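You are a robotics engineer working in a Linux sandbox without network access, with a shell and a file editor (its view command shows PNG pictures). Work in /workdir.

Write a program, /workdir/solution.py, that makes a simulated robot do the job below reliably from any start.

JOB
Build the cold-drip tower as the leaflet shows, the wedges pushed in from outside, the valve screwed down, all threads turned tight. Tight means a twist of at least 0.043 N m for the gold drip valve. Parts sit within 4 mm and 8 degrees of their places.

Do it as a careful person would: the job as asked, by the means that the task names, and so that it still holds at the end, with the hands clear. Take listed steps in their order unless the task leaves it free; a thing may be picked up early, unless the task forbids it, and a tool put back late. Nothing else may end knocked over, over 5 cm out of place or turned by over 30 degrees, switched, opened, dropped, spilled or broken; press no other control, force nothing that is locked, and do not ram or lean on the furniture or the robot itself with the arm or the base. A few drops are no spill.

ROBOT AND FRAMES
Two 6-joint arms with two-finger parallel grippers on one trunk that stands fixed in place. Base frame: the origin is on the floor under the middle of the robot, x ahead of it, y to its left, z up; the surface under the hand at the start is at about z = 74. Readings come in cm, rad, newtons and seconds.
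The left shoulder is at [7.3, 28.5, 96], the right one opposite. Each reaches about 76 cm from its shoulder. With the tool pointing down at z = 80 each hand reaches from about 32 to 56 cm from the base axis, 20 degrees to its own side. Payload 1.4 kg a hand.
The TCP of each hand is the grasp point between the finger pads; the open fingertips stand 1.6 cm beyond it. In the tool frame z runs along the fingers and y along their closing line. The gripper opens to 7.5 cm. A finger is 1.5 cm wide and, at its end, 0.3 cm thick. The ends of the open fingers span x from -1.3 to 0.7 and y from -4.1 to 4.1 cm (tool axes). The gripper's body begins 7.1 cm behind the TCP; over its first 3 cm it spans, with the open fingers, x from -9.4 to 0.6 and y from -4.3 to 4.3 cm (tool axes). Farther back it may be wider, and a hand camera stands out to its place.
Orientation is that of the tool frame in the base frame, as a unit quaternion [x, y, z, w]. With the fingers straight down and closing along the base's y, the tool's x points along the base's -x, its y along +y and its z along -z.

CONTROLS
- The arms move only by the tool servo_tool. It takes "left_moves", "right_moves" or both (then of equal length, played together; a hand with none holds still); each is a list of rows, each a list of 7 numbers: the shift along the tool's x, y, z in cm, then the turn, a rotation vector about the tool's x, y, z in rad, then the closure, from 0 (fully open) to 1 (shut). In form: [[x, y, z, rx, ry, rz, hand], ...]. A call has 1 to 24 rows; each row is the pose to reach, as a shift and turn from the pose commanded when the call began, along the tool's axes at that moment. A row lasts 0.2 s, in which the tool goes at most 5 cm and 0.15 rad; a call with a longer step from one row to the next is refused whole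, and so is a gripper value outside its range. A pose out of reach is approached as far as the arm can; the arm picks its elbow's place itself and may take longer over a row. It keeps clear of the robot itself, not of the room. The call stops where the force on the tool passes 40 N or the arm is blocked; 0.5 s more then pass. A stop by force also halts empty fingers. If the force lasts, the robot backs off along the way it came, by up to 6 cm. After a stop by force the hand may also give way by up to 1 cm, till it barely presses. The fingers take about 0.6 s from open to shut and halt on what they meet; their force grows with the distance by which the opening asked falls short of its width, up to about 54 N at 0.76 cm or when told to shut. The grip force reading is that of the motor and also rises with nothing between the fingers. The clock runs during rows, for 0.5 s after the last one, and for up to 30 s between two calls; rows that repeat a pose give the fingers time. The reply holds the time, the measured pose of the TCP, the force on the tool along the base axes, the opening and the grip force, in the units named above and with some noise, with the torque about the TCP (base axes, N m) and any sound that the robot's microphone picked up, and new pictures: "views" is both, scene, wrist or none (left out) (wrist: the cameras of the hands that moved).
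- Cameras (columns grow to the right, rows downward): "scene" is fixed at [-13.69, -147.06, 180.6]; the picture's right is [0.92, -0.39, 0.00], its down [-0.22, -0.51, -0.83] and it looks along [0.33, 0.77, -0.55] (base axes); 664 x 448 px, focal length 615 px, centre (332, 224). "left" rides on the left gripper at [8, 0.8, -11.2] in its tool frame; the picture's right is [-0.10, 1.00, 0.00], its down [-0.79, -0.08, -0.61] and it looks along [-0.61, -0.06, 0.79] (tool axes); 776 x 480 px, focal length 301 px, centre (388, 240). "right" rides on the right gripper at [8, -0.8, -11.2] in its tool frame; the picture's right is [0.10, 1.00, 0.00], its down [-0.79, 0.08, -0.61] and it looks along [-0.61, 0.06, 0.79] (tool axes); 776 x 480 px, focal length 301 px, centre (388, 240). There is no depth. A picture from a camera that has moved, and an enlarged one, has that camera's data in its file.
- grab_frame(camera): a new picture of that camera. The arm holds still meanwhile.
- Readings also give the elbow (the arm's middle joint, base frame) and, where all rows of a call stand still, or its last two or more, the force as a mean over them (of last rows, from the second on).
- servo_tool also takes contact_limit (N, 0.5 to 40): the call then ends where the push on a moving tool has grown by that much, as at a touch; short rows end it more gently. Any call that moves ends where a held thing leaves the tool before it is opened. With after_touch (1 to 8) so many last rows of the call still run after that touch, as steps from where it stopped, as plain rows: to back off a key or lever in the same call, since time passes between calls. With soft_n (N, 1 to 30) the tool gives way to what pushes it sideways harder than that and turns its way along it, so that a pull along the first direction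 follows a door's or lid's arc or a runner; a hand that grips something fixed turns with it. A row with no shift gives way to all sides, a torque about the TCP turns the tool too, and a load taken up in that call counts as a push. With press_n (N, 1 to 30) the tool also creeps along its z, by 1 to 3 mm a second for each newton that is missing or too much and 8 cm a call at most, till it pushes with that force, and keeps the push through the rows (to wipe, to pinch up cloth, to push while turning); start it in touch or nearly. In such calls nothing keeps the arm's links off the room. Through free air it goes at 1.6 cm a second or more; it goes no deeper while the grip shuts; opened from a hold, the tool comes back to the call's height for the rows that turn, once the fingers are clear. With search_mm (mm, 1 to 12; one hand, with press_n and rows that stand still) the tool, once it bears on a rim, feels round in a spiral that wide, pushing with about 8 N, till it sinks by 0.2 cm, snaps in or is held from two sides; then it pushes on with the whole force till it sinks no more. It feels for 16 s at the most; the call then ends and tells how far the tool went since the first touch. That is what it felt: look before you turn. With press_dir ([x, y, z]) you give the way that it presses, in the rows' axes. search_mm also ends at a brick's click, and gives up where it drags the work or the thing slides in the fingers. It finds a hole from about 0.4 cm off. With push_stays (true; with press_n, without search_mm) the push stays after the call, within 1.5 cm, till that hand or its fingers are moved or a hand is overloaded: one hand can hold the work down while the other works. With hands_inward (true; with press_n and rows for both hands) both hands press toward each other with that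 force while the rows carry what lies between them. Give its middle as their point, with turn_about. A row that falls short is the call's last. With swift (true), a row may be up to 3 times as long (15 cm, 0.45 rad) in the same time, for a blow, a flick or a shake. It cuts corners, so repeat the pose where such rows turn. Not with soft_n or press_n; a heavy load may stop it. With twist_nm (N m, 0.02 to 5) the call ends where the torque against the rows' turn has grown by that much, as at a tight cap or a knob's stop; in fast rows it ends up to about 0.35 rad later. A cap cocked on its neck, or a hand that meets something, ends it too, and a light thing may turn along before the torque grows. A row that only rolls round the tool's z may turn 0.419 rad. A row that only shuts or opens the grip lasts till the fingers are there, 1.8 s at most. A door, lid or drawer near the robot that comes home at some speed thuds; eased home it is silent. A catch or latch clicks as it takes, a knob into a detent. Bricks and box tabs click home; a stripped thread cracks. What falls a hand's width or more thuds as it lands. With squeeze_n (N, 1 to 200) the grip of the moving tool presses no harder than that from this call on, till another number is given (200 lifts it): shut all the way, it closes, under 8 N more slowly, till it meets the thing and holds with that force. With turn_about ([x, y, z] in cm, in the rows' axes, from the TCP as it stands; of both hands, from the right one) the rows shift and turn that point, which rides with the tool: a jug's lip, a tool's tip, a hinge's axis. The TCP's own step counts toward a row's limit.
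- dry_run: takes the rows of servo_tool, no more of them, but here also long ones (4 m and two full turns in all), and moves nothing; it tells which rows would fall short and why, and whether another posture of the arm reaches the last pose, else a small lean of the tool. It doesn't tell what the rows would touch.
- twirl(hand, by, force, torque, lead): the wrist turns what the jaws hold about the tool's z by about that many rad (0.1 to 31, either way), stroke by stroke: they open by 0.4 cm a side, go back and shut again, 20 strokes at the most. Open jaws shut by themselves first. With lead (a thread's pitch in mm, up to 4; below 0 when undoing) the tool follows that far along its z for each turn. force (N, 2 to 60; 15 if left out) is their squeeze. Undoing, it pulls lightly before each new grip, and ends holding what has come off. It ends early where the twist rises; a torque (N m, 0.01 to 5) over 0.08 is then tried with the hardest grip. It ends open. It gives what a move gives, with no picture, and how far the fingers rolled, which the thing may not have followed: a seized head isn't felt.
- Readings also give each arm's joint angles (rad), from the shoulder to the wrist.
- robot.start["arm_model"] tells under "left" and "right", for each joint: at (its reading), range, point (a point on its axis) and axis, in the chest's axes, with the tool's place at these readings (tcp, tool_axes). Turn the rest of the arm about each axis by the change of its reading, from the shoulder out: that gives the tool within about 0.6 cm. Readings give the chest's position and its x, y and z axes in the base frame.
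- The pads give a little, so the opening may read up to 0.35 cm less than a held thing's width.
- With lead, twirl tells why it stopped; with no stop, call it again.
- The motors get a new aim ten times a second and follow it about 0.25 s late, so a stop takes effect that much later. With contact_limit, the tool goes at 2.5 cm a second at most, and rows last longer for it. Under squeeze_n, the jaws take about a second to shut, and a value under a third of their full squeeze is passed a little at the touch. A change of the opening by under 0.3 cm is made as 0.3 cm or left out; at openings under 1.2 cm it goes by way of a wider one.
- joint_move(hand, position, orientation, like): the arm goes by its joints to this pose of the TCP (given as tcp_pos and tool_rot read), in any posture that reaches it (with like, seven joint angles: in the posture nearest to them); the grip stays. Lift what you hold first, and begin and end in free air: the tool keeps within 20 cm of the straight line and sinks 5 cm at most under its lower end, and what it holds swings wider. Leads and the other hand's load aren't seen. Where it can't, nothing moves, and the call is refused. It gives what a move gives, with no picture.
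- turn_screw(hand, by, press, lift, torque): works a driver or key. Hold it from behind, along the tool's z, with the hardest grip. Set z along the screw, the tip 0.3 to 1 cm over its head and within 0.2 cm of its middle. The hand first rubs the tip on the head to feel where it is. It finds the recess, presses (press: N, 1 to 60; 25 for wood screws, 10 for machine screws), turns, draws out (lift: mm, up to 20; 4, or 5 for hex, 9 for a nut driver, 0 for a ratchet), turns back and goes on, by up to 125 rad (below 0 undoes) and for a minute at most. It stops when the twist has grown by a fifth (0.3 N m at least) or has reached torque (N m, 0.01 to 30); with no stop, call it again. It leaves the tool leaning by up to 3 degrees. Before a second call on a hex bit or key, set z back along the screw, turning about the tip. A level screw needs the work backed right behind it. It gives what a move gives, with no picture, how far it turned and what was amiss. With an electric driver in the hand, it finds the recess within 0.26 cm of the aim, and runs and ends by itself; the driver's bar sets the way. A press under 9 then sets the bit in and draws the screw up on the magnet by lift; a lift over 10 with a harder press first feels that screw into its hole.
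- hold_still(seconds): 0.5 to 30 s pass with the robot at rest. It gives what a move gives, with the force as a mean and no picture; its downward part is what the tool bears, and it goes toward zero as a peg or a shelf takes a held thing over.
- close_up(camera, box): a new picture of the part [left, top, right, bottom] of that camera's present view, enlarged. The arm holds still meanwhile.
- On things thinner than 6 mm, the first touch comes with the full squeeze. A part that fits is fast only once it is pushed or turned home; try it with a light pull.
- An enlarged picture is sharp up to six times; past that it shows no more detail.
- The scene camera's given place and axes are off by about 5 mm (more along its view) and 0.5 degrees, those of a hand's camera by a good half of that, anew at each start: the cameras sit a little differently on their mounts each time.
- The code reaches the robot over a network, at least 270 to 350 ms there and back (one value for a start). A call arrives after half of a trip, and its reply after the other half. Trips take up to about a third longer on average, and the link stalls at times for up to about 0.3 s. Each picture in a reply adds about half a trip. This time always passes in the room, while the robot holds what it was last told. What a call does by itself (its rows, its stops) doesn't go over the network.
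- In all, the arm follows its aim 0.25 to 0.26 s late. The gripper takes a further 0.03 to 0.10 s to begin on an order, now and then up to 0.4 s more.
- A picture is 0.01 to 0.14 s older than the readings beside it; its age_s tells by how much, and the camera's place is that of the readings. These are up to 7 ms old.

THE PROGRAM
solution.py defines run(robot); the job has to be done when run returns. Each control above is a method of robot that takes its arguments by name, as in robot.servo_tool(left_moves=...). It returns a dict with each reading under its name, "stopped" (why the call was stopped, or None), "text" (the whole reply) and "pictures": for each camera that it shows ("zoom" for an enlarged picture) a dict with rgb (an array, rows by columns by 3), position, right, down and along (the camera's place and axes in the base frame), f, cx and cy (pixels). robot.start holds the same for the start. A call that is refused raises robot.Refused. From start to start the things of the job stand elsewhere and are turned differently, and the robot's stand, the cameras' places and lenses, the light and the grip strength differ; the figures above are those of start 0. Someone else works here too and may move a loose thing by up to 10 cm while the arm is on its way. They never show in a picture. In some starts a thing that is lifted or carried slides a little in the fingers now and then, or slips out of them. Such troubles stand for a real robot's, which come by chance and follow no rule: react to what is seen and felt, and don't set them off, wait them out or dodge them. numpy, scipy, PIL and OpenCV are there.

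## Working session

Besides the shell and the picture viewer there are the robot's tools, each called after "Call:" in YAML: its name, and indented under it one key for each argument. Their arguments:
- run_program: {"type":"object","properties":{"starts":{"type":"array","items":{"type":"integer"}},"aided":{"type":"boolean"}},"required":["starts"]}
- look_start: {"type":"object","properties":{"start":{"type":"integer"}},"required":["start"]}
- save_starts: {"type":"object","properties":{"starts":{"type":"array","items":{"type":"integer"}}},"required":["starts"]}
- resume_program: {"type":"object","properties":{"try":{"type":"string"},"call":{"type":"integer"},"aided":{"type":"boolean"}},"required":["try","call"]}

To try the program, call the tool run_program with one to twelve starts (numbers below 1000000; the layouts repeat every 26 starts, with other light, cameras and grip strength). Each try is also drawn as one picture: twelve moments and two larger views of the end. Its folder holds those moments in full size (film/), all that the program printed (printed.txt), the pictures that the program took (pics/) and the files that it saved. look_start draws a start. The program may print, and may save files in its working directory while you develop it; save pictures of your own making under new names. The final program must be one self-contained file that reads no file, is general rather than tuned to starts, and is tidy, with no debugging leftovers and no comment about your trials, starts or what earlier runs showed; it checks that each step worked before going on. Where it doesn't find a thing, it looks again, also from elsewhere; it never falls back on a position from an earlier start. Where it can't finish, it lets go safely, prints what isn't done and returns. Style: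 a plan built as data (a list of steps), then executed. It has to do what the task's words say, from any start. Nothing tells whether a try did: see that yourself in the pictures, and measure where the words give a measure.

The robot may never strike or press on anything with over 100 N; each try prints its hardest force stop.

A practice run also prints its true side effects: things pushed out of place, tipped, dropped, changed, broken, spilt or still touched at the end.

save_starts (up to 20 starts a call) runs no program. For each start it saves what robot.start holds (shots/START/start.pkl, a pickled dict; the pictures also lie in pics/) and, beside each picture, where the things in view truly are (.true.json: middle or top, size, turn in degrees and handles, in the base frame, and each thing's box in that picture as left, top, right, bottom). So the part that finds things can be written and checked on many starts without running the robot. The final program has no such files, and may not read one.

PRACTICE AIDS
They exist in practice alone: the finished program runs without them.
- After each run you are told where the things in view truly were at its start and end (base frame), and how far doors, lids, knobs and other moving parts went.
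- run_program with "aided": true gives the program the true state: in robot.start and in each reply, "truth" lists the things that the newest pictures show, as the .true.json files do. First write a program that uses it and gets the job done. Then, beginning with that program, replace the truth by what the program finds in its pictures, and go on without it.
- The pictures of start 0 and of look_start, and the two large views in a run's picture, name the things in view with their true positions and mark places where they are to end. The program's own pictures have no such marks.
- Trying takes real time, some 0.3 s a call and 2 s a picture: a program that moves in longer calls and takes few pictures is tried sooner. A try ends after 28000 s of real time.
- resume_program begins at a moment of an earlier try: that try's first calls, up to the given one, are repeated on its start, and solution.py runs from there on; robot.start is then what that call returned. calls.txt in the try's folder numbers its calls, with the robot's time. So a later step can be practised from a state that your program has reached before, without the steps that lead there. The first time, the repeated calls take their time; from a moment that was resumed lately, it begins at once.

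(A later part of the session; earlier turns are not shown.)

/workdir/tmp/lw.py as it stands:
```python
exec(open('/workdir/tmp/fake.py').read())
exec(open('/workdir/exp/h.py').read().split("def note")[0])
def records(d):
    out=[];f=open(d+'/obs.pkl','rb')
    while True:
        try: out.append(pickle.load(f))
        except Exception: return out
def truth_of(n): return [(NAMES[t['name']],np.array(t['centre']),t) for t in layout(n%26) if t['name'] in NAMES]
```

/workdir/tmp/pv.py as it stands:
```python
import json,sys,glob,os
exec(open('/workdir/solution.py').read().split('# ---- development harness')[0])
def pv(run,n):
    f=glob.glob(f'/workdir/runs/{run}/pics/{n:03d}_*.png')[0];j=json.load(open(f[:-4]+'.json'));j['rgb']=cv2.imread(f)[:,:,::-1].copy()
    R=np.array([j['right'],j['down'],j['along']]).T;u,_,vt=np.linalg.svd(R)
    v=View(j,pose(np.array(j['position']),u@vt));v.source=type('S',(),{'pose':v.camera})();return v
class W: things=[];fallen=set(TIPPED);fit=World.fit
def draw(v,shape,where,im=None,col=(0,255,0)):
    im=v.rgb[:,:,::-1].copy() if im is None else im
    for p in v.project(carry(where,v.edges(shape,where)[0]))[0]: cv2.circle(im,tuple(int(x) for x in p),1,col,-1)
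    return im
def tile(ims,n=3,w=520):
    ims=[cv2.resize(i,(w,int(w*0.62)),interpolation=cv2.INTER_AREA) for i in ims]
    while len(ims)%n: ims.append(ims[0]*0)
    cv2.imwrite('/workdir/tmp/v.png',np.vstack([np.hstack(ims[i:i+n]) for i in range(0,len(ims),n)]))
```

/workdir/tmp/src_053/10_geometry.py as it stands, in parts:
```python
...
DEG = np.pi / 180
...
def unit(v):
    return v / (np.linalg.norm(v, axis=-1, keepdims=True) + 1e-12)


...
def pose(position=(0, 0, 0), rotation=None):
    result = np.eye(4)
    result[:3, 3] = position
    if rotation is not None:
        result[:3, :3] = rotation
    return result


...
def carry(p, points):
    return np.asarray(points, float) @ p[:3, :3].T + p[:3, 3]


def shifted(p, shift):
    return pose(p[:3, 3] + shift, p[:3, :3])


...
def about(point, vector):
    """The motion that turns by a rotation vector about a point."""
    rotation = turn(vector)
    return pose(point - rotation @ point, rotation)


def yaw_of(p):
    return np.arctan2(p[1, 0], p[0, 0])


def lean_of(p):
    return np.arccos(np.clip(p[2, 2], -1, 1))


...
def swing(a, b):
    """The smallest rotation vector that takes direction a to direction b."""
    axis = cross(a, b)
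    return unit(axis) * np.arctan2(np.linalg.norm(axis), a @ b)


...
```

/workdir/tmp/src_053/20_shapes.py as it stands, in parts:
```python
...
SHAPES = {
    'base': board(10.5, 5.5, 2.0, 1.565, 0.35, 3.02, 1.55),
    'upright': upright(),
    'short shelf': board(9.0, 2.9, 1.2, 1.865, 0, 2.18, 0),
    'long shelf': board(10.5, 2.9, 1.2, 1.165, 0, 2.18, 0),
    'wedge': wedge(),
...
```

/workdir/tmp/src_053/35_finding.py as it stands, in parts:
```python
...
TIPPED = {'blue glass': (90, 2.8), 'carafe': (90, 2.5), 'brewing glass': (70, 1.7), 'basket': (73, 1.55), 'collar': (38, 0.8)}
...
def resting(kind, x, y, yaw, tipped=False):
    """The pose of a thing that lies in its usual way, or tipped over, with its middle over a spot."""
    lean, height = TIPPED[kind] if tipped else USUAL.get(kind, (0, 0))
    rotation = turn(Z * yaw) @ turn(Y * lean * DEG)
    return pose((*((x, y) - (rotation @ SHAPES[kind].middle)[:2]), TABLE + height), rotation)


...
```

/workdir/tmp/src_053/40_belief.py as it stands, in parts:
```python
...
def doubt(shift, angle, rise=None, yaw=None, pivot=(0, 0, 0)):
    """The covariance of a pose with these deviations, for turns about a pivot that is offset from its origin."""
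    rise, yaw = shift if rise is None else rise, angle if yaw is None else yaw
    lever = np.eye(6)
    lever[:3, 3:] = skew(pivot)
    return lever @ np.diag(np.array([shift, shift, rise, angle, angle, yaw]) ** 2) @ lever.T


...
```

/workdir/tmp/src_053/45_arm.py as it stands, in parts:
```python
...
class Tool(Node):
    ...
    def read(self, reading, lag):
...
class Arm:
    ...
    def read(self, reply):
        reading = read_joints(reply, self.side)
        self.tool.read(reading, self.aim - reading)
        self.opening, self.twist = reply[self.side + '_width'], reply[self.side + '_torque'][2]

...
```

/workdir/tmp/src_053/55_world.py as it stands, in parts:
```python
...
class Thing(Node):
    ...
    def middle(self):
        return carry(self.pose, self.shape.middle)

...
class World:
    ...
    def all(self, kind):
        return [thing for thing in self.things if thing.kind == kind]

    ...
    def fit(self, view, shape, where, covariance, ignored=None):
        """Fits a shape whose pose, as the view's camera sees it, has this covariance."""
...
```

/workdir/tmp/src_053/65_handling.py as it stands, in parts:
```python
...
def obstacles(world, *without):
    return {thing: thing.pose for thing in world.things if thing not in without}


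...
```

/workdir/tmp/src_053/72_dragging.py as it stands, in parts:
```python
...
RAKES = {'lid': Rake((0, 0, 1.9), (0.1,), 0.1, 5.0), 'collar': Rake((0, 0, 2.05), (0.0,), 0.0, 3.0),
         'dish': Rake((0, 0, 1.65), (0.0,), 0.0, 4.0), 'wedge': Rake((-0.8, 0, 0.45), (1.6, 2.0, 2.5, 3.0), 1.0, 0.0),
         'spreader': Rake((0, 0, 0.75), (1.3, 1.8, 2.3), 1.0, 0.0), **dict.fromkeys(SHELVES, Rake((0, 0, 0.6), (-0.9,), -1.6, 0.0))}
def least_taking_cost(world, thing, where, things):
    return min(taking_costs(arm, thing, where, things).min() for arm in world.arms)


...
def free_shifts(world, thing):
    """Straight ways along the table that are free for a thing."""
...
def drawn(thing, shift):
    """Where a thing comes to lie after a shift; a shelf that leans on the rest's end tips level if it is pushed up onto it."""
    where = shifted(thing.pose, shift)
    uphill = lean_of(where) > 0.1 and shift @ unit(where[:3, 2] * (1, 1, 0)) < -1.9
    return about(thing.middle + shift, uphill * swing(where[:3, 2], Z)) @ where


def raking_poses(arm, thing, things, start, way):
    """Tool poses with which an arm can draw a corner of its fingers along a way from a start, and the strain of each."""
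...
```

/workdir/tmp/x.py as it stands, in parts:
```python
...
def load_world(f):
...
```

View /workdir/tmp/v.png

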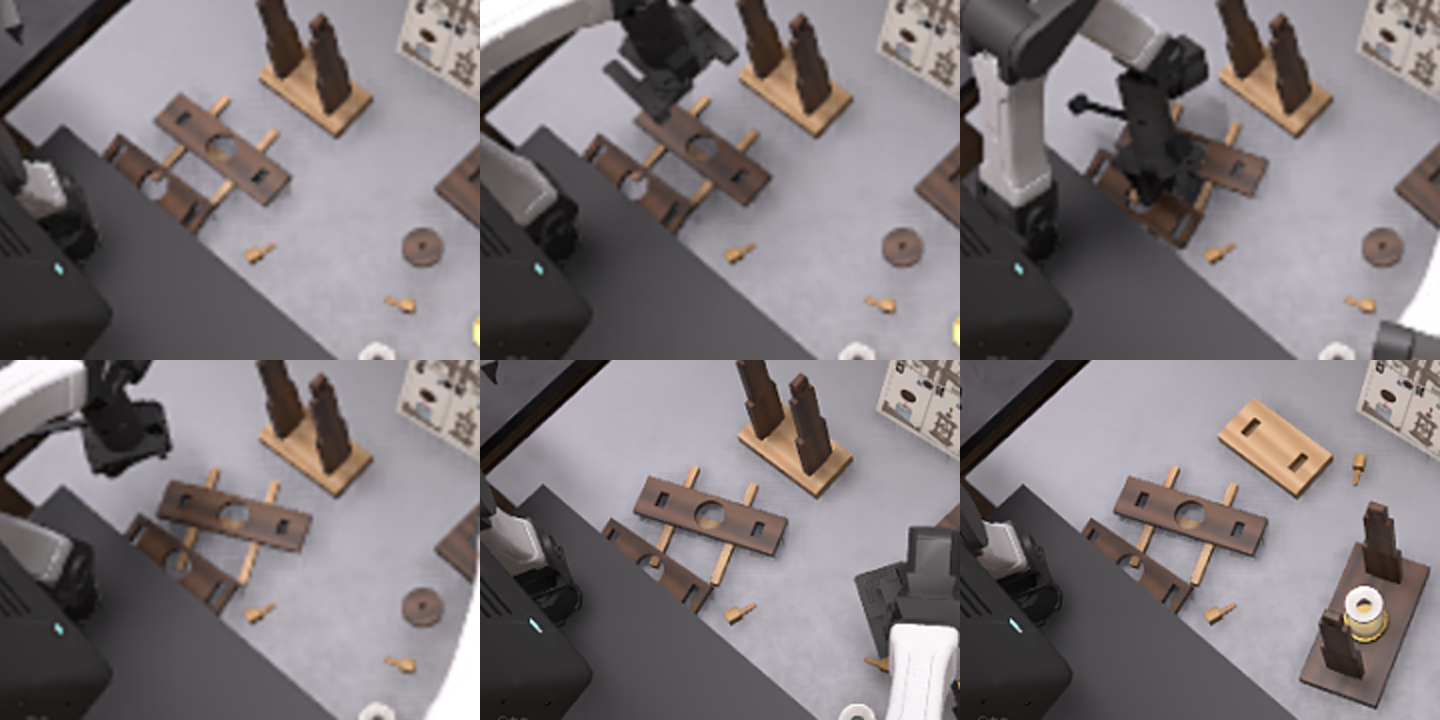

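```bash
cd /workdir && cat tmp/fake.py | head -5 | cut -c1-200; cat > tmp/q73.py <<'E'
import sys,glob,time
exec(open('/workdir/tmp/lw.py').read())
w=load_world(glob.glob('/workdir/runs/043_start24/w_*look-over*')[0]);t,=w.all('short shelf');p0=t.local.copy()
print(t.middle,lean_of(t.pose)/DEG,[(x.kind,x.middle.round(1),round(yaw_of(x.pose)/DEG)) for x in w.things if x.kind in('rest','long shelf')])
for dx in map(float,sys.argv[1:]):
    t.local=shifted(p0,dx*X);things=obstacles(w,t);rake=RAKES[t.kind];t0=time.time()
    print('x',t.middle[0].round(2),'now %.1f %.1f'%(least_taking_cost(w,t,t.pose,{}),least_taking_cost(w,t,t.pose,things)))
    S=sorted([(least_taking_cost(w,t,drawn(t,0.7*s),{})+np.linalg.norm(s)/10+least_taking_cost(w,t,drawn(t,s),things),s) for s in free_shifts(w,t)],key=lambda o:o[0])
    for c,s in S[:11]:
        way=s+unit(s)*(-0.9-rake.touch);T,st=raking_poses(w.left,t,things,carry(t.pose,rake.point)+0.9*unit(s),way)
        print('   ',s[:2].round(1),'cost %.1f strain %.1f'%(c,st.min() if len(st) else 99))
    print(time.time()-t0)
E
(python3 tmp/q73.py -0.4 > tmp/a.txt & python3 tmp/q73.py -0.9 > tmp/b.txt; wait); cat tmp/a.txt tmp/b.txt
```

```text
exec(open('/workdir/dev.py').read())
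def layout(s):
    D={}
    for ss in (s,s+26):
      for c in ('scene','left','right'):
[19.428 32.927 75.459] 14.822773478724283 [('long shelf', array([29.5, 29.6, 75.8]), 93), ('rest', array([28.3, 30.2, 74.6]), 4)]
x 19.03 now 25.8 25.8
    [2.9 0.8] cost 7.5 strain 0.8
    [3. 0.] cost 7.9 strain 0.5
    [ 2.9 -0.8] cost 8.0 strain 0.4
    [ 3.5 -6.1] cost 8.8 strain 0.8
    [ 3.5 -3.5] cost 9.0 strain 0.3
    [ 2.1 -2.1] cost 15.5 strain 0.2
    [ 2.6 -1.5] cost 15.9 strain 0.3
    [ 2.5 -4.3] cost 16.0 strain 0.3
    [ 1.5 -2.6] cost 22.9 strain 0.2
    [ 0.8 -2.9] cost 22.9 strain 0.2
    [ 1.3 -4.8] cost 23.1 strain 0.2
3.3985204696655273
[19.428 32.927 75.459] 14.822773478724283 [('long shelf', array([29.5, 29.6, 75.8]), 93), ('rest', array([28.3, 30.2, 74.6]), 4)]
x 18.53 now 30.6 30.6
    [2.9 0.8] cost 7.6 strain 0.8
    [ 2.9 -0.8] cost 8.0 strain 0.4
    [3. 0.] cost 8.0 strain 0.4
    [ 3.5 -3.5] cost 8.2 strain 0.5
    [ 3.5 -6.1] cost 8.4 strain 0.8
    [ 2.1 -2.1] cost 15.3 strain 0.4
    [ 2.6 -1.5] cost 15.5 strain 0.4
    [ 2.5 -4.3] cost 15.5 strain 0.3
    [ 1.5 -2.6] cost 22.9 strain 0.2
    [ 1.3 -4.8] cost 23.1 strain 0.1
    [-0. -5.] cost 47.2 strain 0.2
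3.386411666870117
```

```bash
cd /workdir && sed -n '/^def shelf_rest/,/^$/p' src/20_shapes.py; grep -n -A2 "^class Trouble\|^class Awkward" src/*.py; cat > tmp/q74.py <<'E'
exec(open('/workdir/tmp/pv.py').read())
P=np.array([39.1,-34.6,77.6]);L=[]
for f in glob.glob('/workdir/runs/053_start111/pics/*.json'):
    n=int(os.path.basename(f).split('_')[0])
    if 1900<n<2900:
        j=json.load(open(f));l=np.array([j['right'],j['down'],j['along']])@(P-j['position'])
        if l[2]>5:
            u=np.array([j['cx'],j['cy']])+j['f']*l[:2]/l[2];s=j['f']/l[2]
            if (u>4*s).all() and (u<np.array([776,480])-4*s).all() and l[2]<70: L.append((n,round(s),round(l[2]),u.round().astype(int).tolist()))
L.sort();print(len(L),L[:70])
E
python3 tmp/q74.py
```

```text
def shelf_rest():
    rails = [((-8.0, 8.0), (y - 0.6, y + 0.6), (0, 1.2)) for y in (-4.5, 4.5)]
    lines = [np.add(line, (0, y, 0)) for y in (-4.5, 4.5) for line in box_lines(-8.0, 8.0, 0.6, 0, 1.2)]
    return Shape(rails + [box(-1.2, 1.2, 3.9, 0, 0.4)], lines=lines + [((x, -3.9, 0.4), (x, 3.9, 0.4)) for x in (-1.2, 1.2)])

src/40_belief.py:5:class Trouble(Exception):
src/40_belief.py-6-    """Something did not go as planned."""
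src/40_belief.py-7-
--
src/40_belief.py:13:class Awkward(Trouble):
src/40_belief.py-14-    """A part has to be put down and taken anew."""
src/40_belief.py-15-
50 [(1906, 4, 68, [390, 270]), (1909, 12, 68, [395, 327]), (1925, 5, 58, [83, 427]), (1927, 14, 58, [230, 335]), (1934, 8, 40, [370, 292]), (1940, 21, 40, [339, 389]), (1971, 9, 33, [299, 98]), (1972, 36, 33, [483, 298]), (1977, 25, 33, [143, 273]), (2033, 8, 37, [471, 198]), (2035, 30, 37, [489, 255]), (2040, 22, 37, [622, 126]), (2073, 5, 62, [447, 304]), (2075, 13, 62, [552, 421]), (2090, 8, 38, [539, 296]), (2091, 31, 38, [541, 236]), (2116, 4, 70, [432, 426]), (2133, 8, 38, [55, 174]), (2219, 9, 34, [492, 217]), (2220, 32, 34, [493, 226]), (2245, 5, 66, [342, 251]), (2249, 13, 66, [263, 272]), (2272, 7, 41, [417, 298]), (2287, 5, 65, [479, 417]), (2386, 9, 35, [501, 176]), (2389, 30, 35, [483, 220]), (2421, 5, 65, [327, 313]), (2457, 8, 38, [485, 284]), (2458, 30, 38, [508, 245]), (2463, 22, 38, [658, 366]), (2464, 30, 38, [506, 247]), (2502, 9, 33, [299, 90]), (2508, 25, 33, [141, 251]), (2560, 9, 35, [468, 156]), (2561, 30, 35, [578, 334]), (2564, 30, 35, [474, 238]), (2598, 5, 62, [319, 316]), (2641, 6, 48, [121, 226]), (2645, 17, 48, [336, 204]), (2707, 9, 34, [551, 182]), (2743, 5, 58, [433, 227]), (2745, 14, 58, [514, 207]), (2752, 7, 42, [419, 305]), (2766, 5, 62, [574, 373]), (2772, 13, 62, [218, 186]), (2782, 6, 51, [184, 242]), (2784, 16, 51, [513, 247]), (2865, 9, 33, [543, 152]), (2887, 5, 65, [418, 275]), (2889, 13, 65, [473, 341])]
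```

```bash
cd /workdir && cat > tmp/q75.py <<'E'
exec(open('/workdir/tmp/pv.py').read())
import pickle
k='brewing glass';S=SHAPES[k];w=W();ims=[];lid=resting('lid',38.3,-38.7,0);C={}
for n in (1972,2035,2091,2220,2389,2458):
    v=pv('053_start111',n);w.things=[]
    f=w.fit(v,SHAPES['lid'],lid,doubt(1.0,0.03,0.5))[0];f=w.fit(v,SHAPES['lid'],f.pose,doubt(0.15,0.02))[0];c=v.camera[:3,3]
    C[n]=v.source.pose=about(c,swing(unit(f.pose[:3,3]-c),unit(lid[:3,3]-c)))@v.camera
    w.things=[type('T',(),dict(shape=SHAPES['lid'],pose=lid))()];F=[];row=[]
    for lean in (70,90,110,125):
        TIPPED[k]=(lean,0);G=[]
        for y in (60,90,120):
            s=resting(k,39.1,-34.6,y*DEG,True);s=shifted(s,(77.4-carry(s,S.middle)[2])*Z)
            G.append(w.fit(v,S,s,doubt(0.3,0.12,0.4,0.2,s[:3,:3]@S.middle))[0])
        g=max(G,key=lambda f:f.support);F.append(g);row.append('%d:%.2f(%d)'%(lean,g.support,lean_of(g.pose)/DEG))
    g=max(F,key=lambda f:f.support);print(n,'lid %.2f'%f.support,row,carry(g.pose,S.middle).round(1),g.pose[:3,2].round(2))
    ims.append(draw(v,S,g.pose))
pickle.dump(C,open('/workdir/tmp/c111.pkl','wb'));tile(ims)
E
time python3 tmp/q75.py
```

```text
1972 lid 0.60 ['70:0.18(72)', '90:0.18(89)', '110:0.21(108)', '125:0.20(125)'] [ 39.1 -35.1  77.3] [ 0.44  0.84 -0.32]
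2035 lid 0.92 ['70:0.23(69)', '90:0.22(88)', '110:0.24(107)', '125:0.24(121)'] [ 39.2 -35.3  77.3] [ 0.41  0.86 -0.3 ]
2091 lid 0.29 ['70:0.06(73)', '90:0.06(85)', '110:0.05(114)', '125:0.06(122)'] [ 39.1 -35.2  77.1] [ 0.27  0.8  -0.53]
2220 lid 0.93 ['70:0.17(68)', '90:0.23(97)', '110:0.23(114)', '125:0.21(124)'] [ 39.  -35.2  77.2] [ 0.54  0.83 -0.14]
2389 lid 0.94 ['70:0.16(57)', '90:0.22(99)', '110:0.23(107)', '125:0.20(123)'] [ 39.1 -35.2  77.4] [ 0.39  0.87 -0.31]
2458 lid 0.30 ['70:0.05(70)', '90:0.06(86)', '110:0.04(110)', '125:0.05(122)'] [ 39.1 -35.   77.2] [0.45 0.89 0.06]
real	0m9.663s
user	0m9.659s
sys	0m0.083s
```

View /workdir/tmp/v.png

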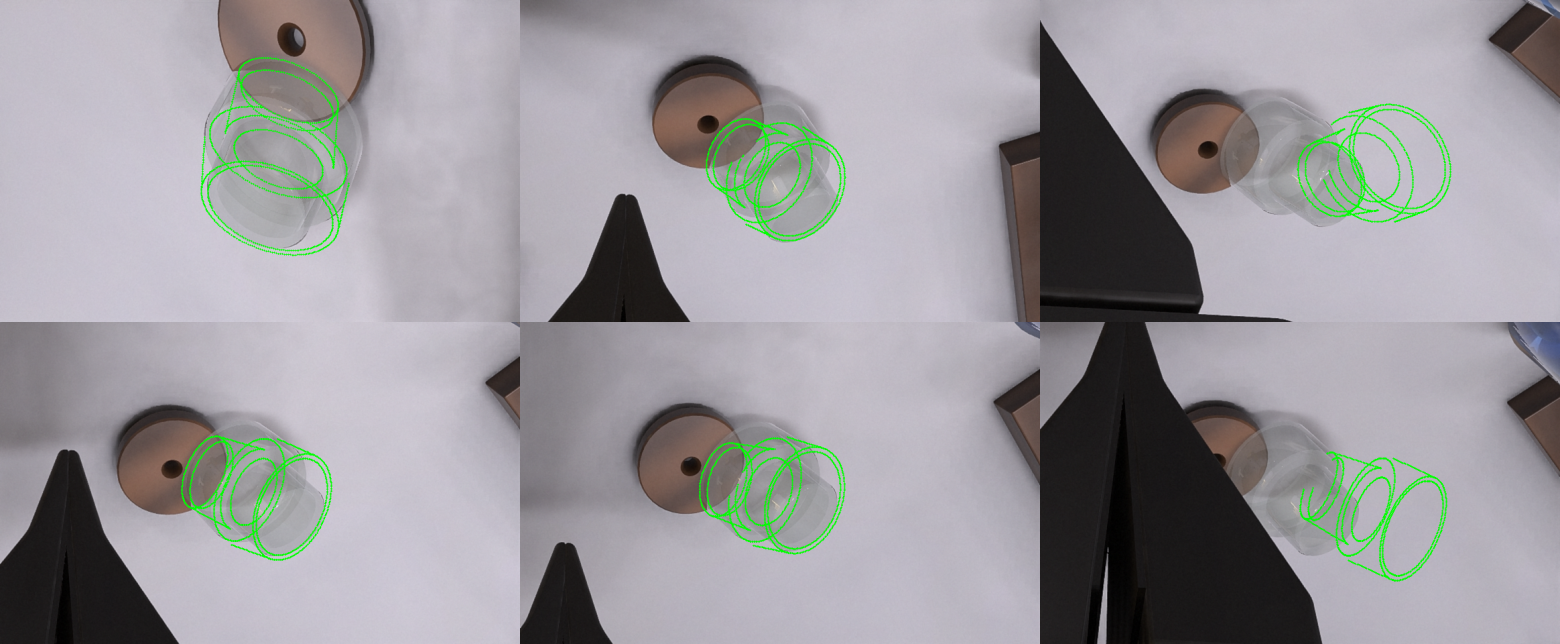

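```bash
cd /workdir && ls src && wc -l src/*.py && cat build.sh && diff -rq src tmp/src_053; cat src/55_world.py
```

```text
10_geometry.py
15_kinematics.py
20_shapes.py
30_vision.py
35_finding.py
40_belief.py
45_arm.py
50_planning.py
52_grasps.py
55_world.py
60_hands.py
65_handling.py
70_site.py
72_dragging.py
75_jobs.py
80_fasteners.py
90_plan.py
   113 src/10_geometry.py
    54 src/15_kinematics.py
   210 src/20_shapes.py
   223 src/30_vision.py
   144 src/35_finding.py
   107 src/40_belief.py
   311 src/45_arm.py
   146 src/50_planning.py
   206 src/52_grasps.py
   336 src/55_world.py
   119 src/60_hands.py
   529 src/65_handling.py
   125 src/70_site.py
   118 src/72_dragging.py
   136 src/75_jobs.py
    77 src/80_fasteners.py
    63 src/90_plan.py
  3017 total
#!/bin/bash
# usage: build.sh [extra files appended]
cd /workdir && cat src/*.py "$@" > solution.py && python3 -m py_compile solution.py


# ---------------------------------------------------------------- watching the table

def camera_pose(picture):
    axes = np.array([picture['right'], picture['down'], picture['along']]).T
    return pose(picture['position'], Rotation.from_matrix(axes).as_matrix())


class Camera(Node):
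    def __init__(self, name, picture, belief, parent, local, covariance):
        super().__init__(belief, parent, local, covariance)
        self.name = name
        self.lens = {'rgb': np.zeros_like(picture['rgb']), **{key: picture[key] for key in ('f', 'cx', 'cy')}}


class Thing(Node):
    SLOT_PLAY = np.diag([1.0, 1.5, 0.2, 0.3, 1.3, 1.0]) ** 2
    SLOT_HOLD = np.diag(np.array([0.25, 0.15, 0.04, 0.007, 1.0, 0.06]) ** -2)

    def __init__(self, belief, kind, where, covariance):
        super().__init__(belief, None, where, covariance)
        self.kind, self.shape, self.slot = kind, SHAPES[kind], None
        self.first_ray, self.credit, self.certain = None, 0.0, False

    def loosen(self, covariance):
        """Adds doubt; an upright that stands in its slot can do little else than lean along the tower."""
        axes = np.kron(np.eye(2), self.pose[:3, :3])
        super().loosen(covariance if self.slot is None else covariance[4, 4] * axes @ self.SLOT_PLAY @ axes.T)

    def jostle(self):
        """Allows for a part's being brushed by the next; an upright then falls back to how it rests in its slot."""
        self.loosen(doubt(0.015, 0.0015))
        if self.slot is not None:
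            slope = np.eye(len(self.belief.covariance))[self.part]
            self.belief.update(slope, self.SLOT_HOLD, self.SLOT_HOLD @ difference(self.slot, self.local))

    def witness(self, view, support):
        """Notes a fit; a thing is certain once it has fitted well and has been seen from two sides."""
        self.credit = max(self.credit, support)
        needed = 0.42 if self.shape.clear else 0.88 if self.kind in ('leaflet', 'rack') else 0.7
        self.certain = self.certain or self.shows_anew(view) and self.credit > needed

    def shows_anew(self, view):
        """Whether a view could make the thing certain, by showing it from another side than it was found from."""
        return not self.certain and unit(self.middle - view.camera[:3, 3]) @ self.first_ray < 0.97

    @property
    def middle(self):
        return carry(self.pose, self.shape.middle)

    @property
    def corners(self):
        return carry(self.pose, self.shape.corners)

    def surroundings(self, gap=1.5):
        return carry(self.pose, self.shape.corners + gap * np.sign(self.shape.corners - self.shape.middle))


class World:
    """The robot and the things around it, as far as they are known."""

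    def __init__(self, robot):
        self.robot, self.belief, self.things, self.placed = robot, Belief(), [], {}
        self.random, self.attempt, self.fallen = np.random.default_rng(0), 0, set()
        self.arms = self.left, self.right = [Arm(self, side, robot.start) for side in ('left', 'right')]
        self.last_seen, self.site, self.area, picture = {}, None, None, robot.start['pictures']['scene']
        self.scene = Camera('scene', picture, self.belief, None, camera_pose(picture), doubt(0.7, 0.008))

    def call(self, control, **arguments):
        reply = getattr(self.robot, control)(**arguments)
        for arm in self.arms if 'left_joint angles' in reply else ():
            arm.read(reply)
        return reply

    def other(self, arm):
        return self.left if arm is self.right else self.right

    def all(self, kind):
        return [thing for thing in self.things if thing.kind == kind]

    def poses(self):
        return {name: thing.pose for name, thing in self.placed.items()}

    def forget(self, thing):
        """Drops a thing that is not where it was; the rack and the uprights in it go together."""
        racked = [other for other in self.things if other.kind in ('rack', 'upright') and not other.parent]
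        for lost in racked if thing in racked else [thing]:
            self.things.remove(lost)
            self.last_seen[lost.kind] = lost.middle

    def missing(self):
        """The kinds of which not all are known for certain."""
        return [kind for kind in KINDS if sum(thing.certain for thing in self.all(kind)) < KINDS[kind].count]

    def within(self, points, beyond=0.0):
        """Whether points lie over the part of the table that things were seen on."""
        return (np.abs(points[..., :2] - self.area.mean(0)) < np.ptp(self.area, axis=0) / 2 + beyond).all((-1, -2))

    def strays(self, where):
        """Whether a pose lies too far to the side of the known things to be on their table."""
        if self.area is not None:
            return not self.within(where[None, :3, 3], 18.0)
        return len(self.things) > 10 and abs(where[1, 3] - np.median([thing.middle[1] for thing in self.things])) > 70

    def view(self, camera, picture):
        """A view with the robot's own parts marked as standing in the way."""
        for arm in self.arms:
            if arm.camera is camera:
                arm.read_picture(picture)
        view = View(picture, camera.pose)
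        view.source = camera
        for arm in self.arms:
            if arm.camera is camera:
                pieces = [[*FINGER_BACK[:2], *FINGER_PAD[:3], (-2.6, 0, -1.125)],
                          [*FINGER_BACK[1:], (0.65, 0, -7), (-9.9, 0, -5.1), (-9.9, 2.3, -7), (-2.6, 0, -1.125)]]
                for half in [half for piece in pieces for half in np.split(both_fingers(piece, arm.opening), 2)]:
                    view.cover(carry(arm.pose, half), view.mask)
                view.cover(carry(arm.pose, list(itertools.product((-9.6, 0.9), (-5.2, 5.2), (-5.9, -14)))), view.mask)
                view.mask = cv2.dilate(view.mask, np.ones((5 + 2 * int(view.focal / 300),) * 2, np.uint8))
            else:
                centres, radii = arm.balls(arm.joints)
                view.balls = np.vstack([view.balls, np.column_stack([centres[0], np.maximum(radii, 0.3) + 0.1])])
        return view

    def picture(self, camera, points=None, most=4.0):
        """A new view, enlarged on these points."""
        whole = View(camera.lens, camera.pose)
        pixels = np.clip(whole.project(points)[0] if points is not None else [(0, 0), whole.size], 0, whole.size)
        share = np.clip(((pixels.max(0) - pixels.min(0) + 16) / whole.size).max(), 1 / most, 1)
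        if share > 0.85:
            return self.view(camera, self.call('grab_frame', camera=camera.name)['pictures'][camera.name])
        corner = np.clip((pixels.max(0) + pixels.min(0) - share * whole.size) / 2, 0, (1 - share) * whole.size)
        return self.close_up(camera, [*corner, *(corner + share * whole.size)])

    def close_up(self, camera, part):
        return self.view(camera, self.call('close_up', camera=camera.name, box=[int(value) for value in part])['pictures']['zoom'])

    def fit(self, view, shape, where, covariance, ignored=None):
        """Fits a shape whose pose, as the view's camera sees it, has this covariance."""
        view.camera = view.source.pose
        view.solids = [(thing.shape, thing.pose) for thing in self.things if thing is not ignored] + [(DECK, np.eye(4))]
        ray = unit(carry(where, shape.middle) - view.camera[:3, 3])
        slopes = np.array([np.hstack([np.eye(3), -skew(offset)]) for offset in shape.corners @ where[:3, :3].T])
        slopes = (np.eye(3) - np.outer(ray, ray)) @ slopes
        reach = 2.2 * np.sqrt(np.trace(slopes @ covariance @ slopes.swapaxes(1, 2), axis1=1, axis2=2).mean())
        prior = np.linalg.inv(covariance + 1e-8 * np.eye(6))
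        if reach < 0.7:
            return fit_pose(view, shape, where, prior, reach / 2), prior
        span = 0 if shape.round and lean_of(where) < 0.5 else min(int(np.sqrt(covariance[5, 5]) * shape.radius * 4), 6)
        return search(view, shape, where, prior, min(reach, 8.0), np.arange(-span, span + 1) * 0.45 / shape.radius), prior

    def observe(self, view, thing, leeway, least):
        """Corrects the belief by a thing's edges if they have the least support.

        Tells that support, or None if the thing is out of sight or shows too little for how much its place is in doubt."""
        where = thing.pose
        slope = thing.slope(where[:3, 3]) - view.source.slope(where[:3, 3])
        expected = slope @ self.belief.covariance @ slope.T
        moved = leeway ** 2 * doubt(0.12, 0.012, pivot=thing.middle - where[:3, 3])
        fit, prior = self.fit(view, thing.shape, where, expected + moved, thing)
        if fit.length < (2 if fit.share > 0.1 else 6):
            return None
        if fit.support < least:
            return fit.support
        spread = np.sqrt(np.trace(expected[:3, :3]))
        if spread > 2.5 and (fit.support - 0.4) * fit.length < 2 * spread:
            return None
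        pull = (fit.information + prior) @ difference(fit.pose, where)
        tight = expected @ np.linalg.inv(np.eye(6) + fit.information @ expected)
        if pull @ (np.linalg.inv(fit.information + prior) - tight) @ pull > 20:
            seen_from_aside = isinstance(thing.parent, Tool) and thing.parent is not view.source.parent
            thing.loosen(moved / (9 if seen_from_aside else 1))
            if seen_from_aside:
                thing.parent.unsettle(0.004 * leeway)
            elif isinstance(thing.parent, Thing):
                thing.parent.loosen(leeway ** 2 * doubt(0.12, 1e-3, rise=1e-3, yaw=0.012))
        self.belief.update(slope, fit.information, pull)
        if fit.share > (0.27 if thing.kind == 'rest' else 0.4):
            thing.witness(view, fit.support)
        return fit.support

    def follow(self, view, thing, leeways=(1, 3, 7), lenience=0.0):
        """Observes a thing with more and more leeway for its having moved; a fit farther off has to be clearly better.

        Tells whether it was seen, or None if it is out of sight."""
        least = 0.4 if thing.shape.clear or thing.kind == 'basket' else 0.5
        needed = least - lenience
        for leeway in leeways:
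            support = self.observe(view, thing, leeway, needed)
            if support is None or support >= needed:
                return None if support is None else True
            needed = max(needed, least + 0.06, support + 0.16)
        return False

    def evidence(self, view, thing):
        """How much of a thing's outline a view shows where it should be, or -1 if it shows too little of that place."""
        slope = thing.slope(thing.pose[:3, 3]) - view.source.slope(thing.pose[:3, 3])
        fit = self.fit(view, thing.shape, thing.pose, slope @ self.belief.covariance @ slope.T + doubt(0.25, 0.005, yaw=0.03), thing)[0]
        return fit.support if fit.share > 0.3 else -1.0

    def misread(self, view, thing):
        """Whether a view is fitted clearly better by another reading of a thing's pose, or by the other shelf."""
        kinds = [thing.kind] + [kind for kind in SHELVES if thing.kind in SHELVES and kind != thing.kind]
        first, *others = (self.fit(view, SHAPES[kind], start, resting_doubt(kind, start, 0.2, 0.05) / len(kinds) ** 4, thing)[0]
                          for kind in kinds for start in readings(kind, thing.pose, kind in self.fallen))
        return any(fit.support > first.support + 0.1 and fit.support * fit.length > 1.1 * first.support * first.length for fit in others)

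    def landmarks(self, view, most=8, besides=()):
        """Corrects the belief by the solid things that show best in a view; tells whether most were where they should be."""
        def shown(thing):
            pixels, depth = view.project(carry(thing.pose, thing.shape.points[::8]))
            return view.shows(pixels).sum() / depth.mean() * (3 if thing.kind == 'base' else 1)

        plain = [thing for thing in self.things if not thing.shape.clear and thing.kind != 'leaflet' and thing not in besides]
        seen = [self.follow(view, thing, (1,)) for thing in sorted(filter(shown, plain), key=shown, reverse=True)[:most]]
        return seen.count(False) <= max(seen.count(True), 1)

    def find_fingers(self, arm):
        """Calibrates a hand camera's mount by the outline of the fingers."""
        lines = [pair for line in (FINGER_BACK[:3], FINGER_PAD) for pair in zip(line, line[1:])] + [(FINGER_BACK[0], FINGER_PAD[0])]
        shape = Shape([box(-1, 1, 1, -1, 1)], lines=both_fingers(lines, arm.opening), clear=True)
        view = self.picture(arm.camera, carry(arm.pose, list(itertools.product((0.65,), (-6, 6), (2.5, -4)))))
        view.mask[:], view.balls, where = 0, view.balls[:0], arm.pose
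        prior = np.linalg.inv(arm.tool.doubt_from(arm.camera, where[:3, 3]))
        fit = search(view, shape, where, prior, 1.2)
        if fit.support > 0.6:
            slope = arm.tool.slope(where[:3, 3]) - arm.camera.slope(where[:3, 3])
            self.belief.update(slope, fit.information, (fit.information + prior) @ difference(fit.pose, where))
        return fit.support > 0.6

    def explained(self, view):
        """A mask of what the robot and the known things cover in a view."""
        taken = view.mask.copy()
        for thing in self.things:
            for piece in thing.shape.pieces:
                view.cover(carry(thing.pose, piece), taken)
        pixels, depths = view.project(view.balls[:, :3])
        for pixel, depth, radius in zip(pixels, depths, view.balls[:, 3]):
            if depth > 2 * radius:
                cv2.circle(taken, np.clip(pixel, -2e4, 2e4).astype(int).tolist(), int(radius * view.focal / depth), 1, -1)
        return cv2.dilate(taken, np.ones((3, 3), np.uint8))

    def try_kind(self, view, kind, where, shift):
        """Fits a kind of thing near a resting pose; tells the fit and how much speaks for it, 0 if it is not there."""
        shape, slope = SHAPES[kind], view.source.slope(where[:3, 3])
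        covariance = np.diag(np.diag(slope @ self.belief.covariance @ slope.T) * (0, 0, 1, 1, 1, 0))
        fit = self.fit(view, shape, where, covariance + resting_doubt(kind, where, shift, shift / shape.radius))[0]
        inside, around = likeness(view, kind, fit.pose, np.zeros((1, 3)), self.explained(view))
        plausible = inside[0] > (0.2 if shape.clear else 0.38) and around[0] > (0.75 if kind == 'wedge' and fit.support < 0.67 else 0.45)
        enough = 0.27 if kind == 'rest' and fit.support > 0.85 else 0.45
        plausible = (plausible or shape.radius > 7 and fit.support > 0.72) and fit.share > enough
        if KINDS[kind].stuff == 'white':
            middle = sampled(view, 'white', carry(fit.pose, WHITE_MIDDLES[kind] * Z), view.mask, 0)
            plausible = plausible and (middle > 0.5) == (kind == 'spreader')
        plausible = plausible and fit.support > LEAST_SUPPORT.get(kind, 0.55) and self.vacant(kind, fit.pose)
        return fit, (fit.support - 0.4) * fit.length * plausible

    def free_rack_slots(self):
        """The poses in which an upright that is not known of could stand in the rack."""
        slots = [resting('upright', *carry(rack.pose, side * RACK_PITCH / 2 * X)[:2], yaw_of(rack.pose))
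                 for rack in self.all('rack') for side in (-1, 1)]
        return [slot for slot in slots if self.vacant('upright', slot)]

    def guesses(self, view, kind):
        if kind == 'upright':
            return self.free_rack_slots()
        postures = (False, True) if kind in self.fallen and kind in TIPPED else (False,)
        return [guess for tipped in postures for guess in sightings(view, kind, self.explained(view), tipped)]

    def scan(self, view, kinds):
        """Looks for missing things in a view and confirms each by a close picture."""
        for kind in [kind for kind in kinds if kind in self.missing()]:
            shape = SHAPES[kind]
            view.camera, view.solids = view.source.pose, []
            for guess in self.guesses(view, kind):
                if kind in self.missing() and self.vacant(kind, guess) and not self.strays(guess):
                    fit = self.try_kind(view, kind, guess, 0.5)[0]
                    if fit.support > LEAST_SUPPORT.get(kind, 0.55) - 0.15 and fit.share > 0.25:
                        around = carry(fit.pose, shape.corners + 1.5 * np.sign(shape.corners - shape.middle))
                        self.confirm(self.picture(view.source, around, 6.0), kind, fit.pose)

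    def vacant(self, kind, where):
        """Whether no known thing fills the place."""
        inner = carry(where, SHAPES[kind].hull)
        return all((thing.shape.distance(carry(inverse(thing.pose), inner)) < -0.3).mean() < 0.15 and
                   np.linalg.norm(thing.middle - carry(where, SHAPES[kind].middle)) > (0.5 if 'rest' in (kind, thing.kind) else 2.5)
                   for thing in self.things)

    def confirm(self, view, kind, where):
        """Takes a sighting in, as the kind of thing that fits the view best."""
        pixel = view.project(carry(where, SHAPES[kind].middle))[0]
        options = []
        for rival in next((group for group in LOOK_ALIKE if kind in group), [kind]):
            tipped = rival == kind and is_tipped(kind, where)
            spot = view.on_level(pixel, carry(resting(rival, 0, 0, 0, tipped), SHAPES[rival].middle)[2])
            for start in readings(rival, resting(rival, *spot[:2], yaw_of(where), tipped), rival in self.fallen):
                options.append((rival, *self.try_kind(view, rival, start, 0.3 if rival == kind else 0.6)))
        kind, fit, merit = max(options, key=lambda option: option[2])
        for thing in self.all(kind):
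            if merit > 0 and KINDS[kind].count == 1 and fit.support > thing.credit + 0.1 and not thing.parent:
                self.things.remove(thing)
        if merit > 0 and kind in self.missing():
            usual = resting(kind, *carry(fit.pose, SHAPES[kind].middle)[:2], yaw_of(fit.pose), is_tipped(kind, fit.pose))
            thing = Thing(self.belief, kind, usual, resting_doubt(kind, usual, 4.0))
            slope = thing.slope(usual[:3, 3]) - view.source.slope(usual[:3, 3])
            self.belief.update(slope, fit.information, fit.information @ difference(fit.pose, usual))
            thing.first_ray, thing.credit = unit(thing.middle - view.camera[:3, 3]), fit.support
            thing.certain = kind == 'leaflet' and fit.support > 0.9
            self.things += [thing] * (not self.misread(view, thing))
            for rack in self.all('rack') if kind == 'upright' and fit.support > 0.75 else ():
                rack.certain = np.linalg.norm((rack.middle - thing.middle)[:2]) < RACK_PITCH

    def second_looks(self, view):
        """Looks closely at the uncertain things that a view shows from a new side, and drops those that others make needless."""
        for thing in self.things:
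            if thing.shows_anew(view) and view.shows(view.project(thing.corners)[0]).mean() > 0.45:
                self.follow(self.picture(view.source, thing.surroundings(), 6.0), thing, (1, 2))
        mistaken = [thing for thing in self.things if thing.kind in SHELVES and thing.credit < 0.85 and self.misread(view, thing)]
        mistaken += [b for a, b in itertools.combinations(self.things, 2) if a.kind == b.kind and np.linalg.norm(a.middle - b.middle) < 1.5]
        self.things = [thing for thing in self.things if thing.parent or not (self.strays(thing.pose) or thing in mistaken)]
        self.things = [thing for thing in self.things if thing.certain or thing.kind in self.missing()]

    def search_with(self, camera):
        """Scans all that a camera sees: the whole picture, then, for small things, its parts."""
        whole = self.picture(camera)
        self.landmarks(whole)
        self.second_looks(whole)
        self.scan(whole, KINDS)
        for corner in itertools.product((0, 0.32, 0.64), repeat=2):
            small = [kind for kind in self.missing() if SHAPES[kind].radius < 7]
            pixels = (corner + np.mgrid[0:0.36:6j, 0:0.36:6j].reshape(2, -1).T) * (whole.size - 1)
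            spots = whole.on_level(pixels, TABLE)[:, :2]
            useful = ((spots > TABLE_LOW) & (spots < TABLE_HIGH)).all(1) & whole.shows(pixels, 0)
            if small and useful.mean() > 0.2:
                self.scan(self.close_up(camera, [*pixels[0], *pixels[-1]]), small)
```

```bash
cd /workdir && cat src/72_dragging.py src/90_plan.py
```

```text
# ---------------------------------------------------------------- drawing in what cannot be taken

OUT_OF_REACH = 10.0
TIP = both_fingers([(0.65, 0.276, 1.6), (-0.42, 0.276, 1.6)], 0.0)
Rake = namedtuple('Rake', 'point setbacks touch push')
Rake.__doc__ = """A point of a part, how far behind it a corner of the shut fingers may be set, how far behind it that touches,
and the push that keeps it in a hollow."""
RAKES = {'lid': Rake((0, 0, 1.9), (0.1,), 0.1, 5.0), 'collar': Rake((0, 0, 2.05), (0.0,), 0.0, 3.0),
         'dish': Rake((0, 0, 1.65), (0.0,), 0.0, 4.0), 'wedge': Rake((-0.8, 0, 0.45), (1.6, 2.0, 2.5, 3.0), 1.0, 0.0),
         'spreader': Rake((0, 0, 0.75), (1.3, 1.8, 2.3), 1.0, 0.0), **dict.fromkeys(SHELVES, Rake((0, 0, 0.6), (-0.9,), -1.6, 0.0))}


def least_taking_cost(world, thing, where, things):
    return min(taking_costs(arm, thing, where, things).min() for arm in world.arms)


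@lru_cache
def corner_down():
    """Tool poses whose lowest point, a square corner of the shut fingers, is at the origin."""
    heading, tilt, roll = np.random.default_rng(2).uniform(-np.pi, np.pi, (3, 24000))
    angles = np.column_stack([heading, (165 - 57 * np.abs(np.sin(tilt))) * DEG, 80 * np.sin(roll) * DEG])
    tools = np.tile(np.eye(4), (len(angles), 1, 1))
    tools[:, :3, :3] = Rotation.from_euler('ZYZ', angles).as_matrix()
    corners = TIP @ tools[:, :3, :3].swapaxes(1, 2)
    tools[:, :3, 3] = -corners[range(len(angles)), corners[..., 2].argmin(1)]
    return tools


def free_shifts(world, thing):
    """Straight ways along the table that are free for a thing."""
    things, start = obstacles(world, thing, *world.all('rest') * (thing.kind in SHELVES)), thing.pose
    least = min(room_at(thing.shape, start, things) - 0.1, 1.0)
    for angle in np.arange(24) * 15 * DEG:
        for distance in np.arange(1, 11):
            shift = distance * turn(Z * angle) @ X
            if room_at(thing.shape, shifted(start, shift), things) < least or not world.within(thing.corners + shift, 1.0):
                break
            if distance in (3, 5, 7, 10):
                yield shift


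def drawn(thing, shift):
    """Where a thing comes to lie after a shift; a shelf that leans on the rest's end tips level if it is pushed up onto it."""
    where = shifted(thing.pose, shift)
    uphill = lean_of(where) > 0.1 and shift @ unit(where[:3, 2] * (1, 1, 0)) < -1.9
    return about(thing.middle + shift, uphill * swing(where[:3, 2], Z)) @ where


def raking_poses(arm, thing, things, start, way):
    """Tool poses with which an arm can draw a corner of its fingers along a way from a start, and the strain of each."""
    tools = pose(start) @ corner_down()
    tools = tools[arm.margin(arm.solve(tools)) > 0][:1200]
    joints = arm.solve(np.stack([tools, backed(tools, STANDOFF), pose(way / 2) @ tools, pose(way) @ tools], 1))
    margin, room = arm.margin(joints).min(1), np.full(len(tools), -1.0)
    usable = margin > 0
    if usable.any():
        usable[usable] = Space(arm, {thing: thing.pose}, 0.0).clearance(joints[usable, 0]) > 0.4
    if usable.any():
        room[usable] = Space(arm, things, 0.0).clearance(joints[usable], 2.5, wary=True).reshape(usable.sum(), -1).min(1)
    return tools, strain_of(arm, tools, room, margin)


def plan_drag(world, thing, most_strain):
    """The arm, the tool's pose and the shift of the best way to drag a thing toward where it can be taken, if there is one."""
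    things, rake, best = obstacles(world, thing), RAKES[thing.kind], (9 * TOO_COSTLY,)
    shifts = [(least_taking_cost(world, thing, drawn(thing, 0.7 * shift), {}) + np.linalg.norm(shift) / 10
               + least_taking_cost(world, thing, drawn(thing, shift), things), shift) for shift in free_shifts(world, thing)]
    for (cost, shift), setback, arm in itertools.product(sorted(shifts, key=lambda option: option[0]), rake.setbacks, world.arms):
        if cost + 2 * setback < best[0]:
            way = shift + unit(shift) * (setback - rake.touch)
            tools, strains = raking_poses(arm, thing, things, carry(thing.pose, rake.point) - setback * unit(shift), way)
            options = [(cost + strain + 2 * (setback + tool[2, 2]), arm, tool, way)
                       for tool, strain in zip(tools, strains) if strain < most_strain]
            best = min([best] + options, key=lambda option: option[0])
    return best[1:]


def find_along(world, camera, thing, way):
    """Finds a thing that may have stayed behind anywhere on its way to its believed place."""
    view = world.picture(camera, np.vstack([thing.surroundings(), thing.surroundings() - way]))
    spread = resting_doubt(thing.kind, thing.pose, 1.2, 0.5)
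    fits = [world.fit(view, thing.shape, start, spread, thing)[0]
            for share in np.linspace(0, 1, 5) for start in readings(thing.kind, shifted(thing.pose, -share * way))]
    found = max(fits, key=lambda fit: fit.support * fit.share).pose
    thing.local = found if thing.kind in SHELVES else resting(thing.kind, *carry(found, thing.shape.middle)[:2], yaw_of(found))
    thing.loosen(spread / 4)
    sight(world, camera, thing)


def drag(thing, arm, tool, shift):
    """Sets the shut fingers' end into a hollow of a thing, or behind it, and pulls it along the table."""
    reach_for(arm, thing, Grasp(inverse(thing.pose) @ tool, 0.0, 0.0), 0.0)
    start = arm.pose
    try:
        arm.bear_down(RAKES[thing.kind].push)
        arm.glide(shifted(arm.pose, shift), 2.0, free=False)
    finally:
        arm.bear_down(0.0)
    way = difference(arm.pose, start)[:3] * (1, 1, 0)
    thing.local = shifted(thing.local, way)
    arm.glide(shifted(arm.pose, 3 * Z), 3.0, free=False)
    back_away(arm, least=7)
    arm.grip(FULL_OPENING)
    find_along(arm.world, arm.camera, thing, way)


def draw_in(world, thing, things, most_strain=1.5 * TOO_COSTLY):
    """Drags a low part until a hand can take it from among some things; tells whether it was dragged."""
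    drags = 0
    while drags < 4 and thing.kind in RAKES and least_taking_cost(world, thing, thing.pose, things) > OUT_OF_REACH / (2 if drags else 1):
        way = plan_drag(world, thing, most_strain)
        if not way:
            break
        drag(thing, *way)
        drags += 1
    return drags > 0


# ---------------------------------------------------------------- the plan

Step = namedtuple('Step', 'name action arguments needed', defaults=((), True))
PLAN = [
    Step('look over the table', survey),
    Step('draw in what is out of reach', gather, needed=False),
    Step('choose the site', choose_site),
    Step('set the base', set_base),
    *[Step(name, fit_part, (name,)) for name in list(SEATS)[:10]],
    Step('first wedge', fit_part, ('first wedge',)),
    Step('press the first wedge home', press_wedge, ('first wedge',)),
    Step('second wedge', fit_part, ('second wedge',)),
    Step('press the second wedge home', press_wedge, ('second wedge',)),
    *[Step(name, fit_part, (name,)) for name in ('blue glass', 'lid', 'valve')],
    Step('screw the valve down', screw_down),
    Step('see to the first wedge', see_to_wedge, ('first wedge',)),
    Step('see to the second wedge', see_to_wedge, ('second wedge',)),
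]
ATTEMPTS = 7


def recover(world):
    """Brings the hands into a state from which a step can begin anew, and notes the poses at which it went wrong."""
    for arm in world.arms:
        arm.snags.append(arm.pose)
        if arm.slipped:
            mend_hold(arm)
        back_away(arm, least=0 if arm.held else 8)
    find_lost(world)


def carry_out(world, step):
    """Tries a step until it has worked; tells whether it has."""
    for arm in world.arms:
        arm.snags.clear()
    for world.attempt in range(ATTEMPTS):
        try:
            if world.attempt:
                recover(world)
            step.action(world, *step.arguments)
            return True
        except (Trouble, world.robot.Refused, ValueError, IndexError) as trouble:
            print(f'{step.name}: {trouble}')
    return False


def clear_hand(_, arm):
    """Sets down what a hand holds and takes it away from the work."""
    if arm.held:
        put_down(arm)
    back_away(arm)
    park(arm)


def run(robot):
    world = World(robot)
    done = sum(1 for _ in itertools.takewhile(lambda step: carry_out(world, step) or not step.needed, PLAN))
    for arm in sorted(world.arms, key=lambda arm: not arm.held):
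        carry_out(world, Step(f'clear the {arm.side} hand', clear_hand, (arm,)))
    if done < len(PLAN):
        print('Not done:', ', '.join(step.name for step in PLAN[done:]))
```

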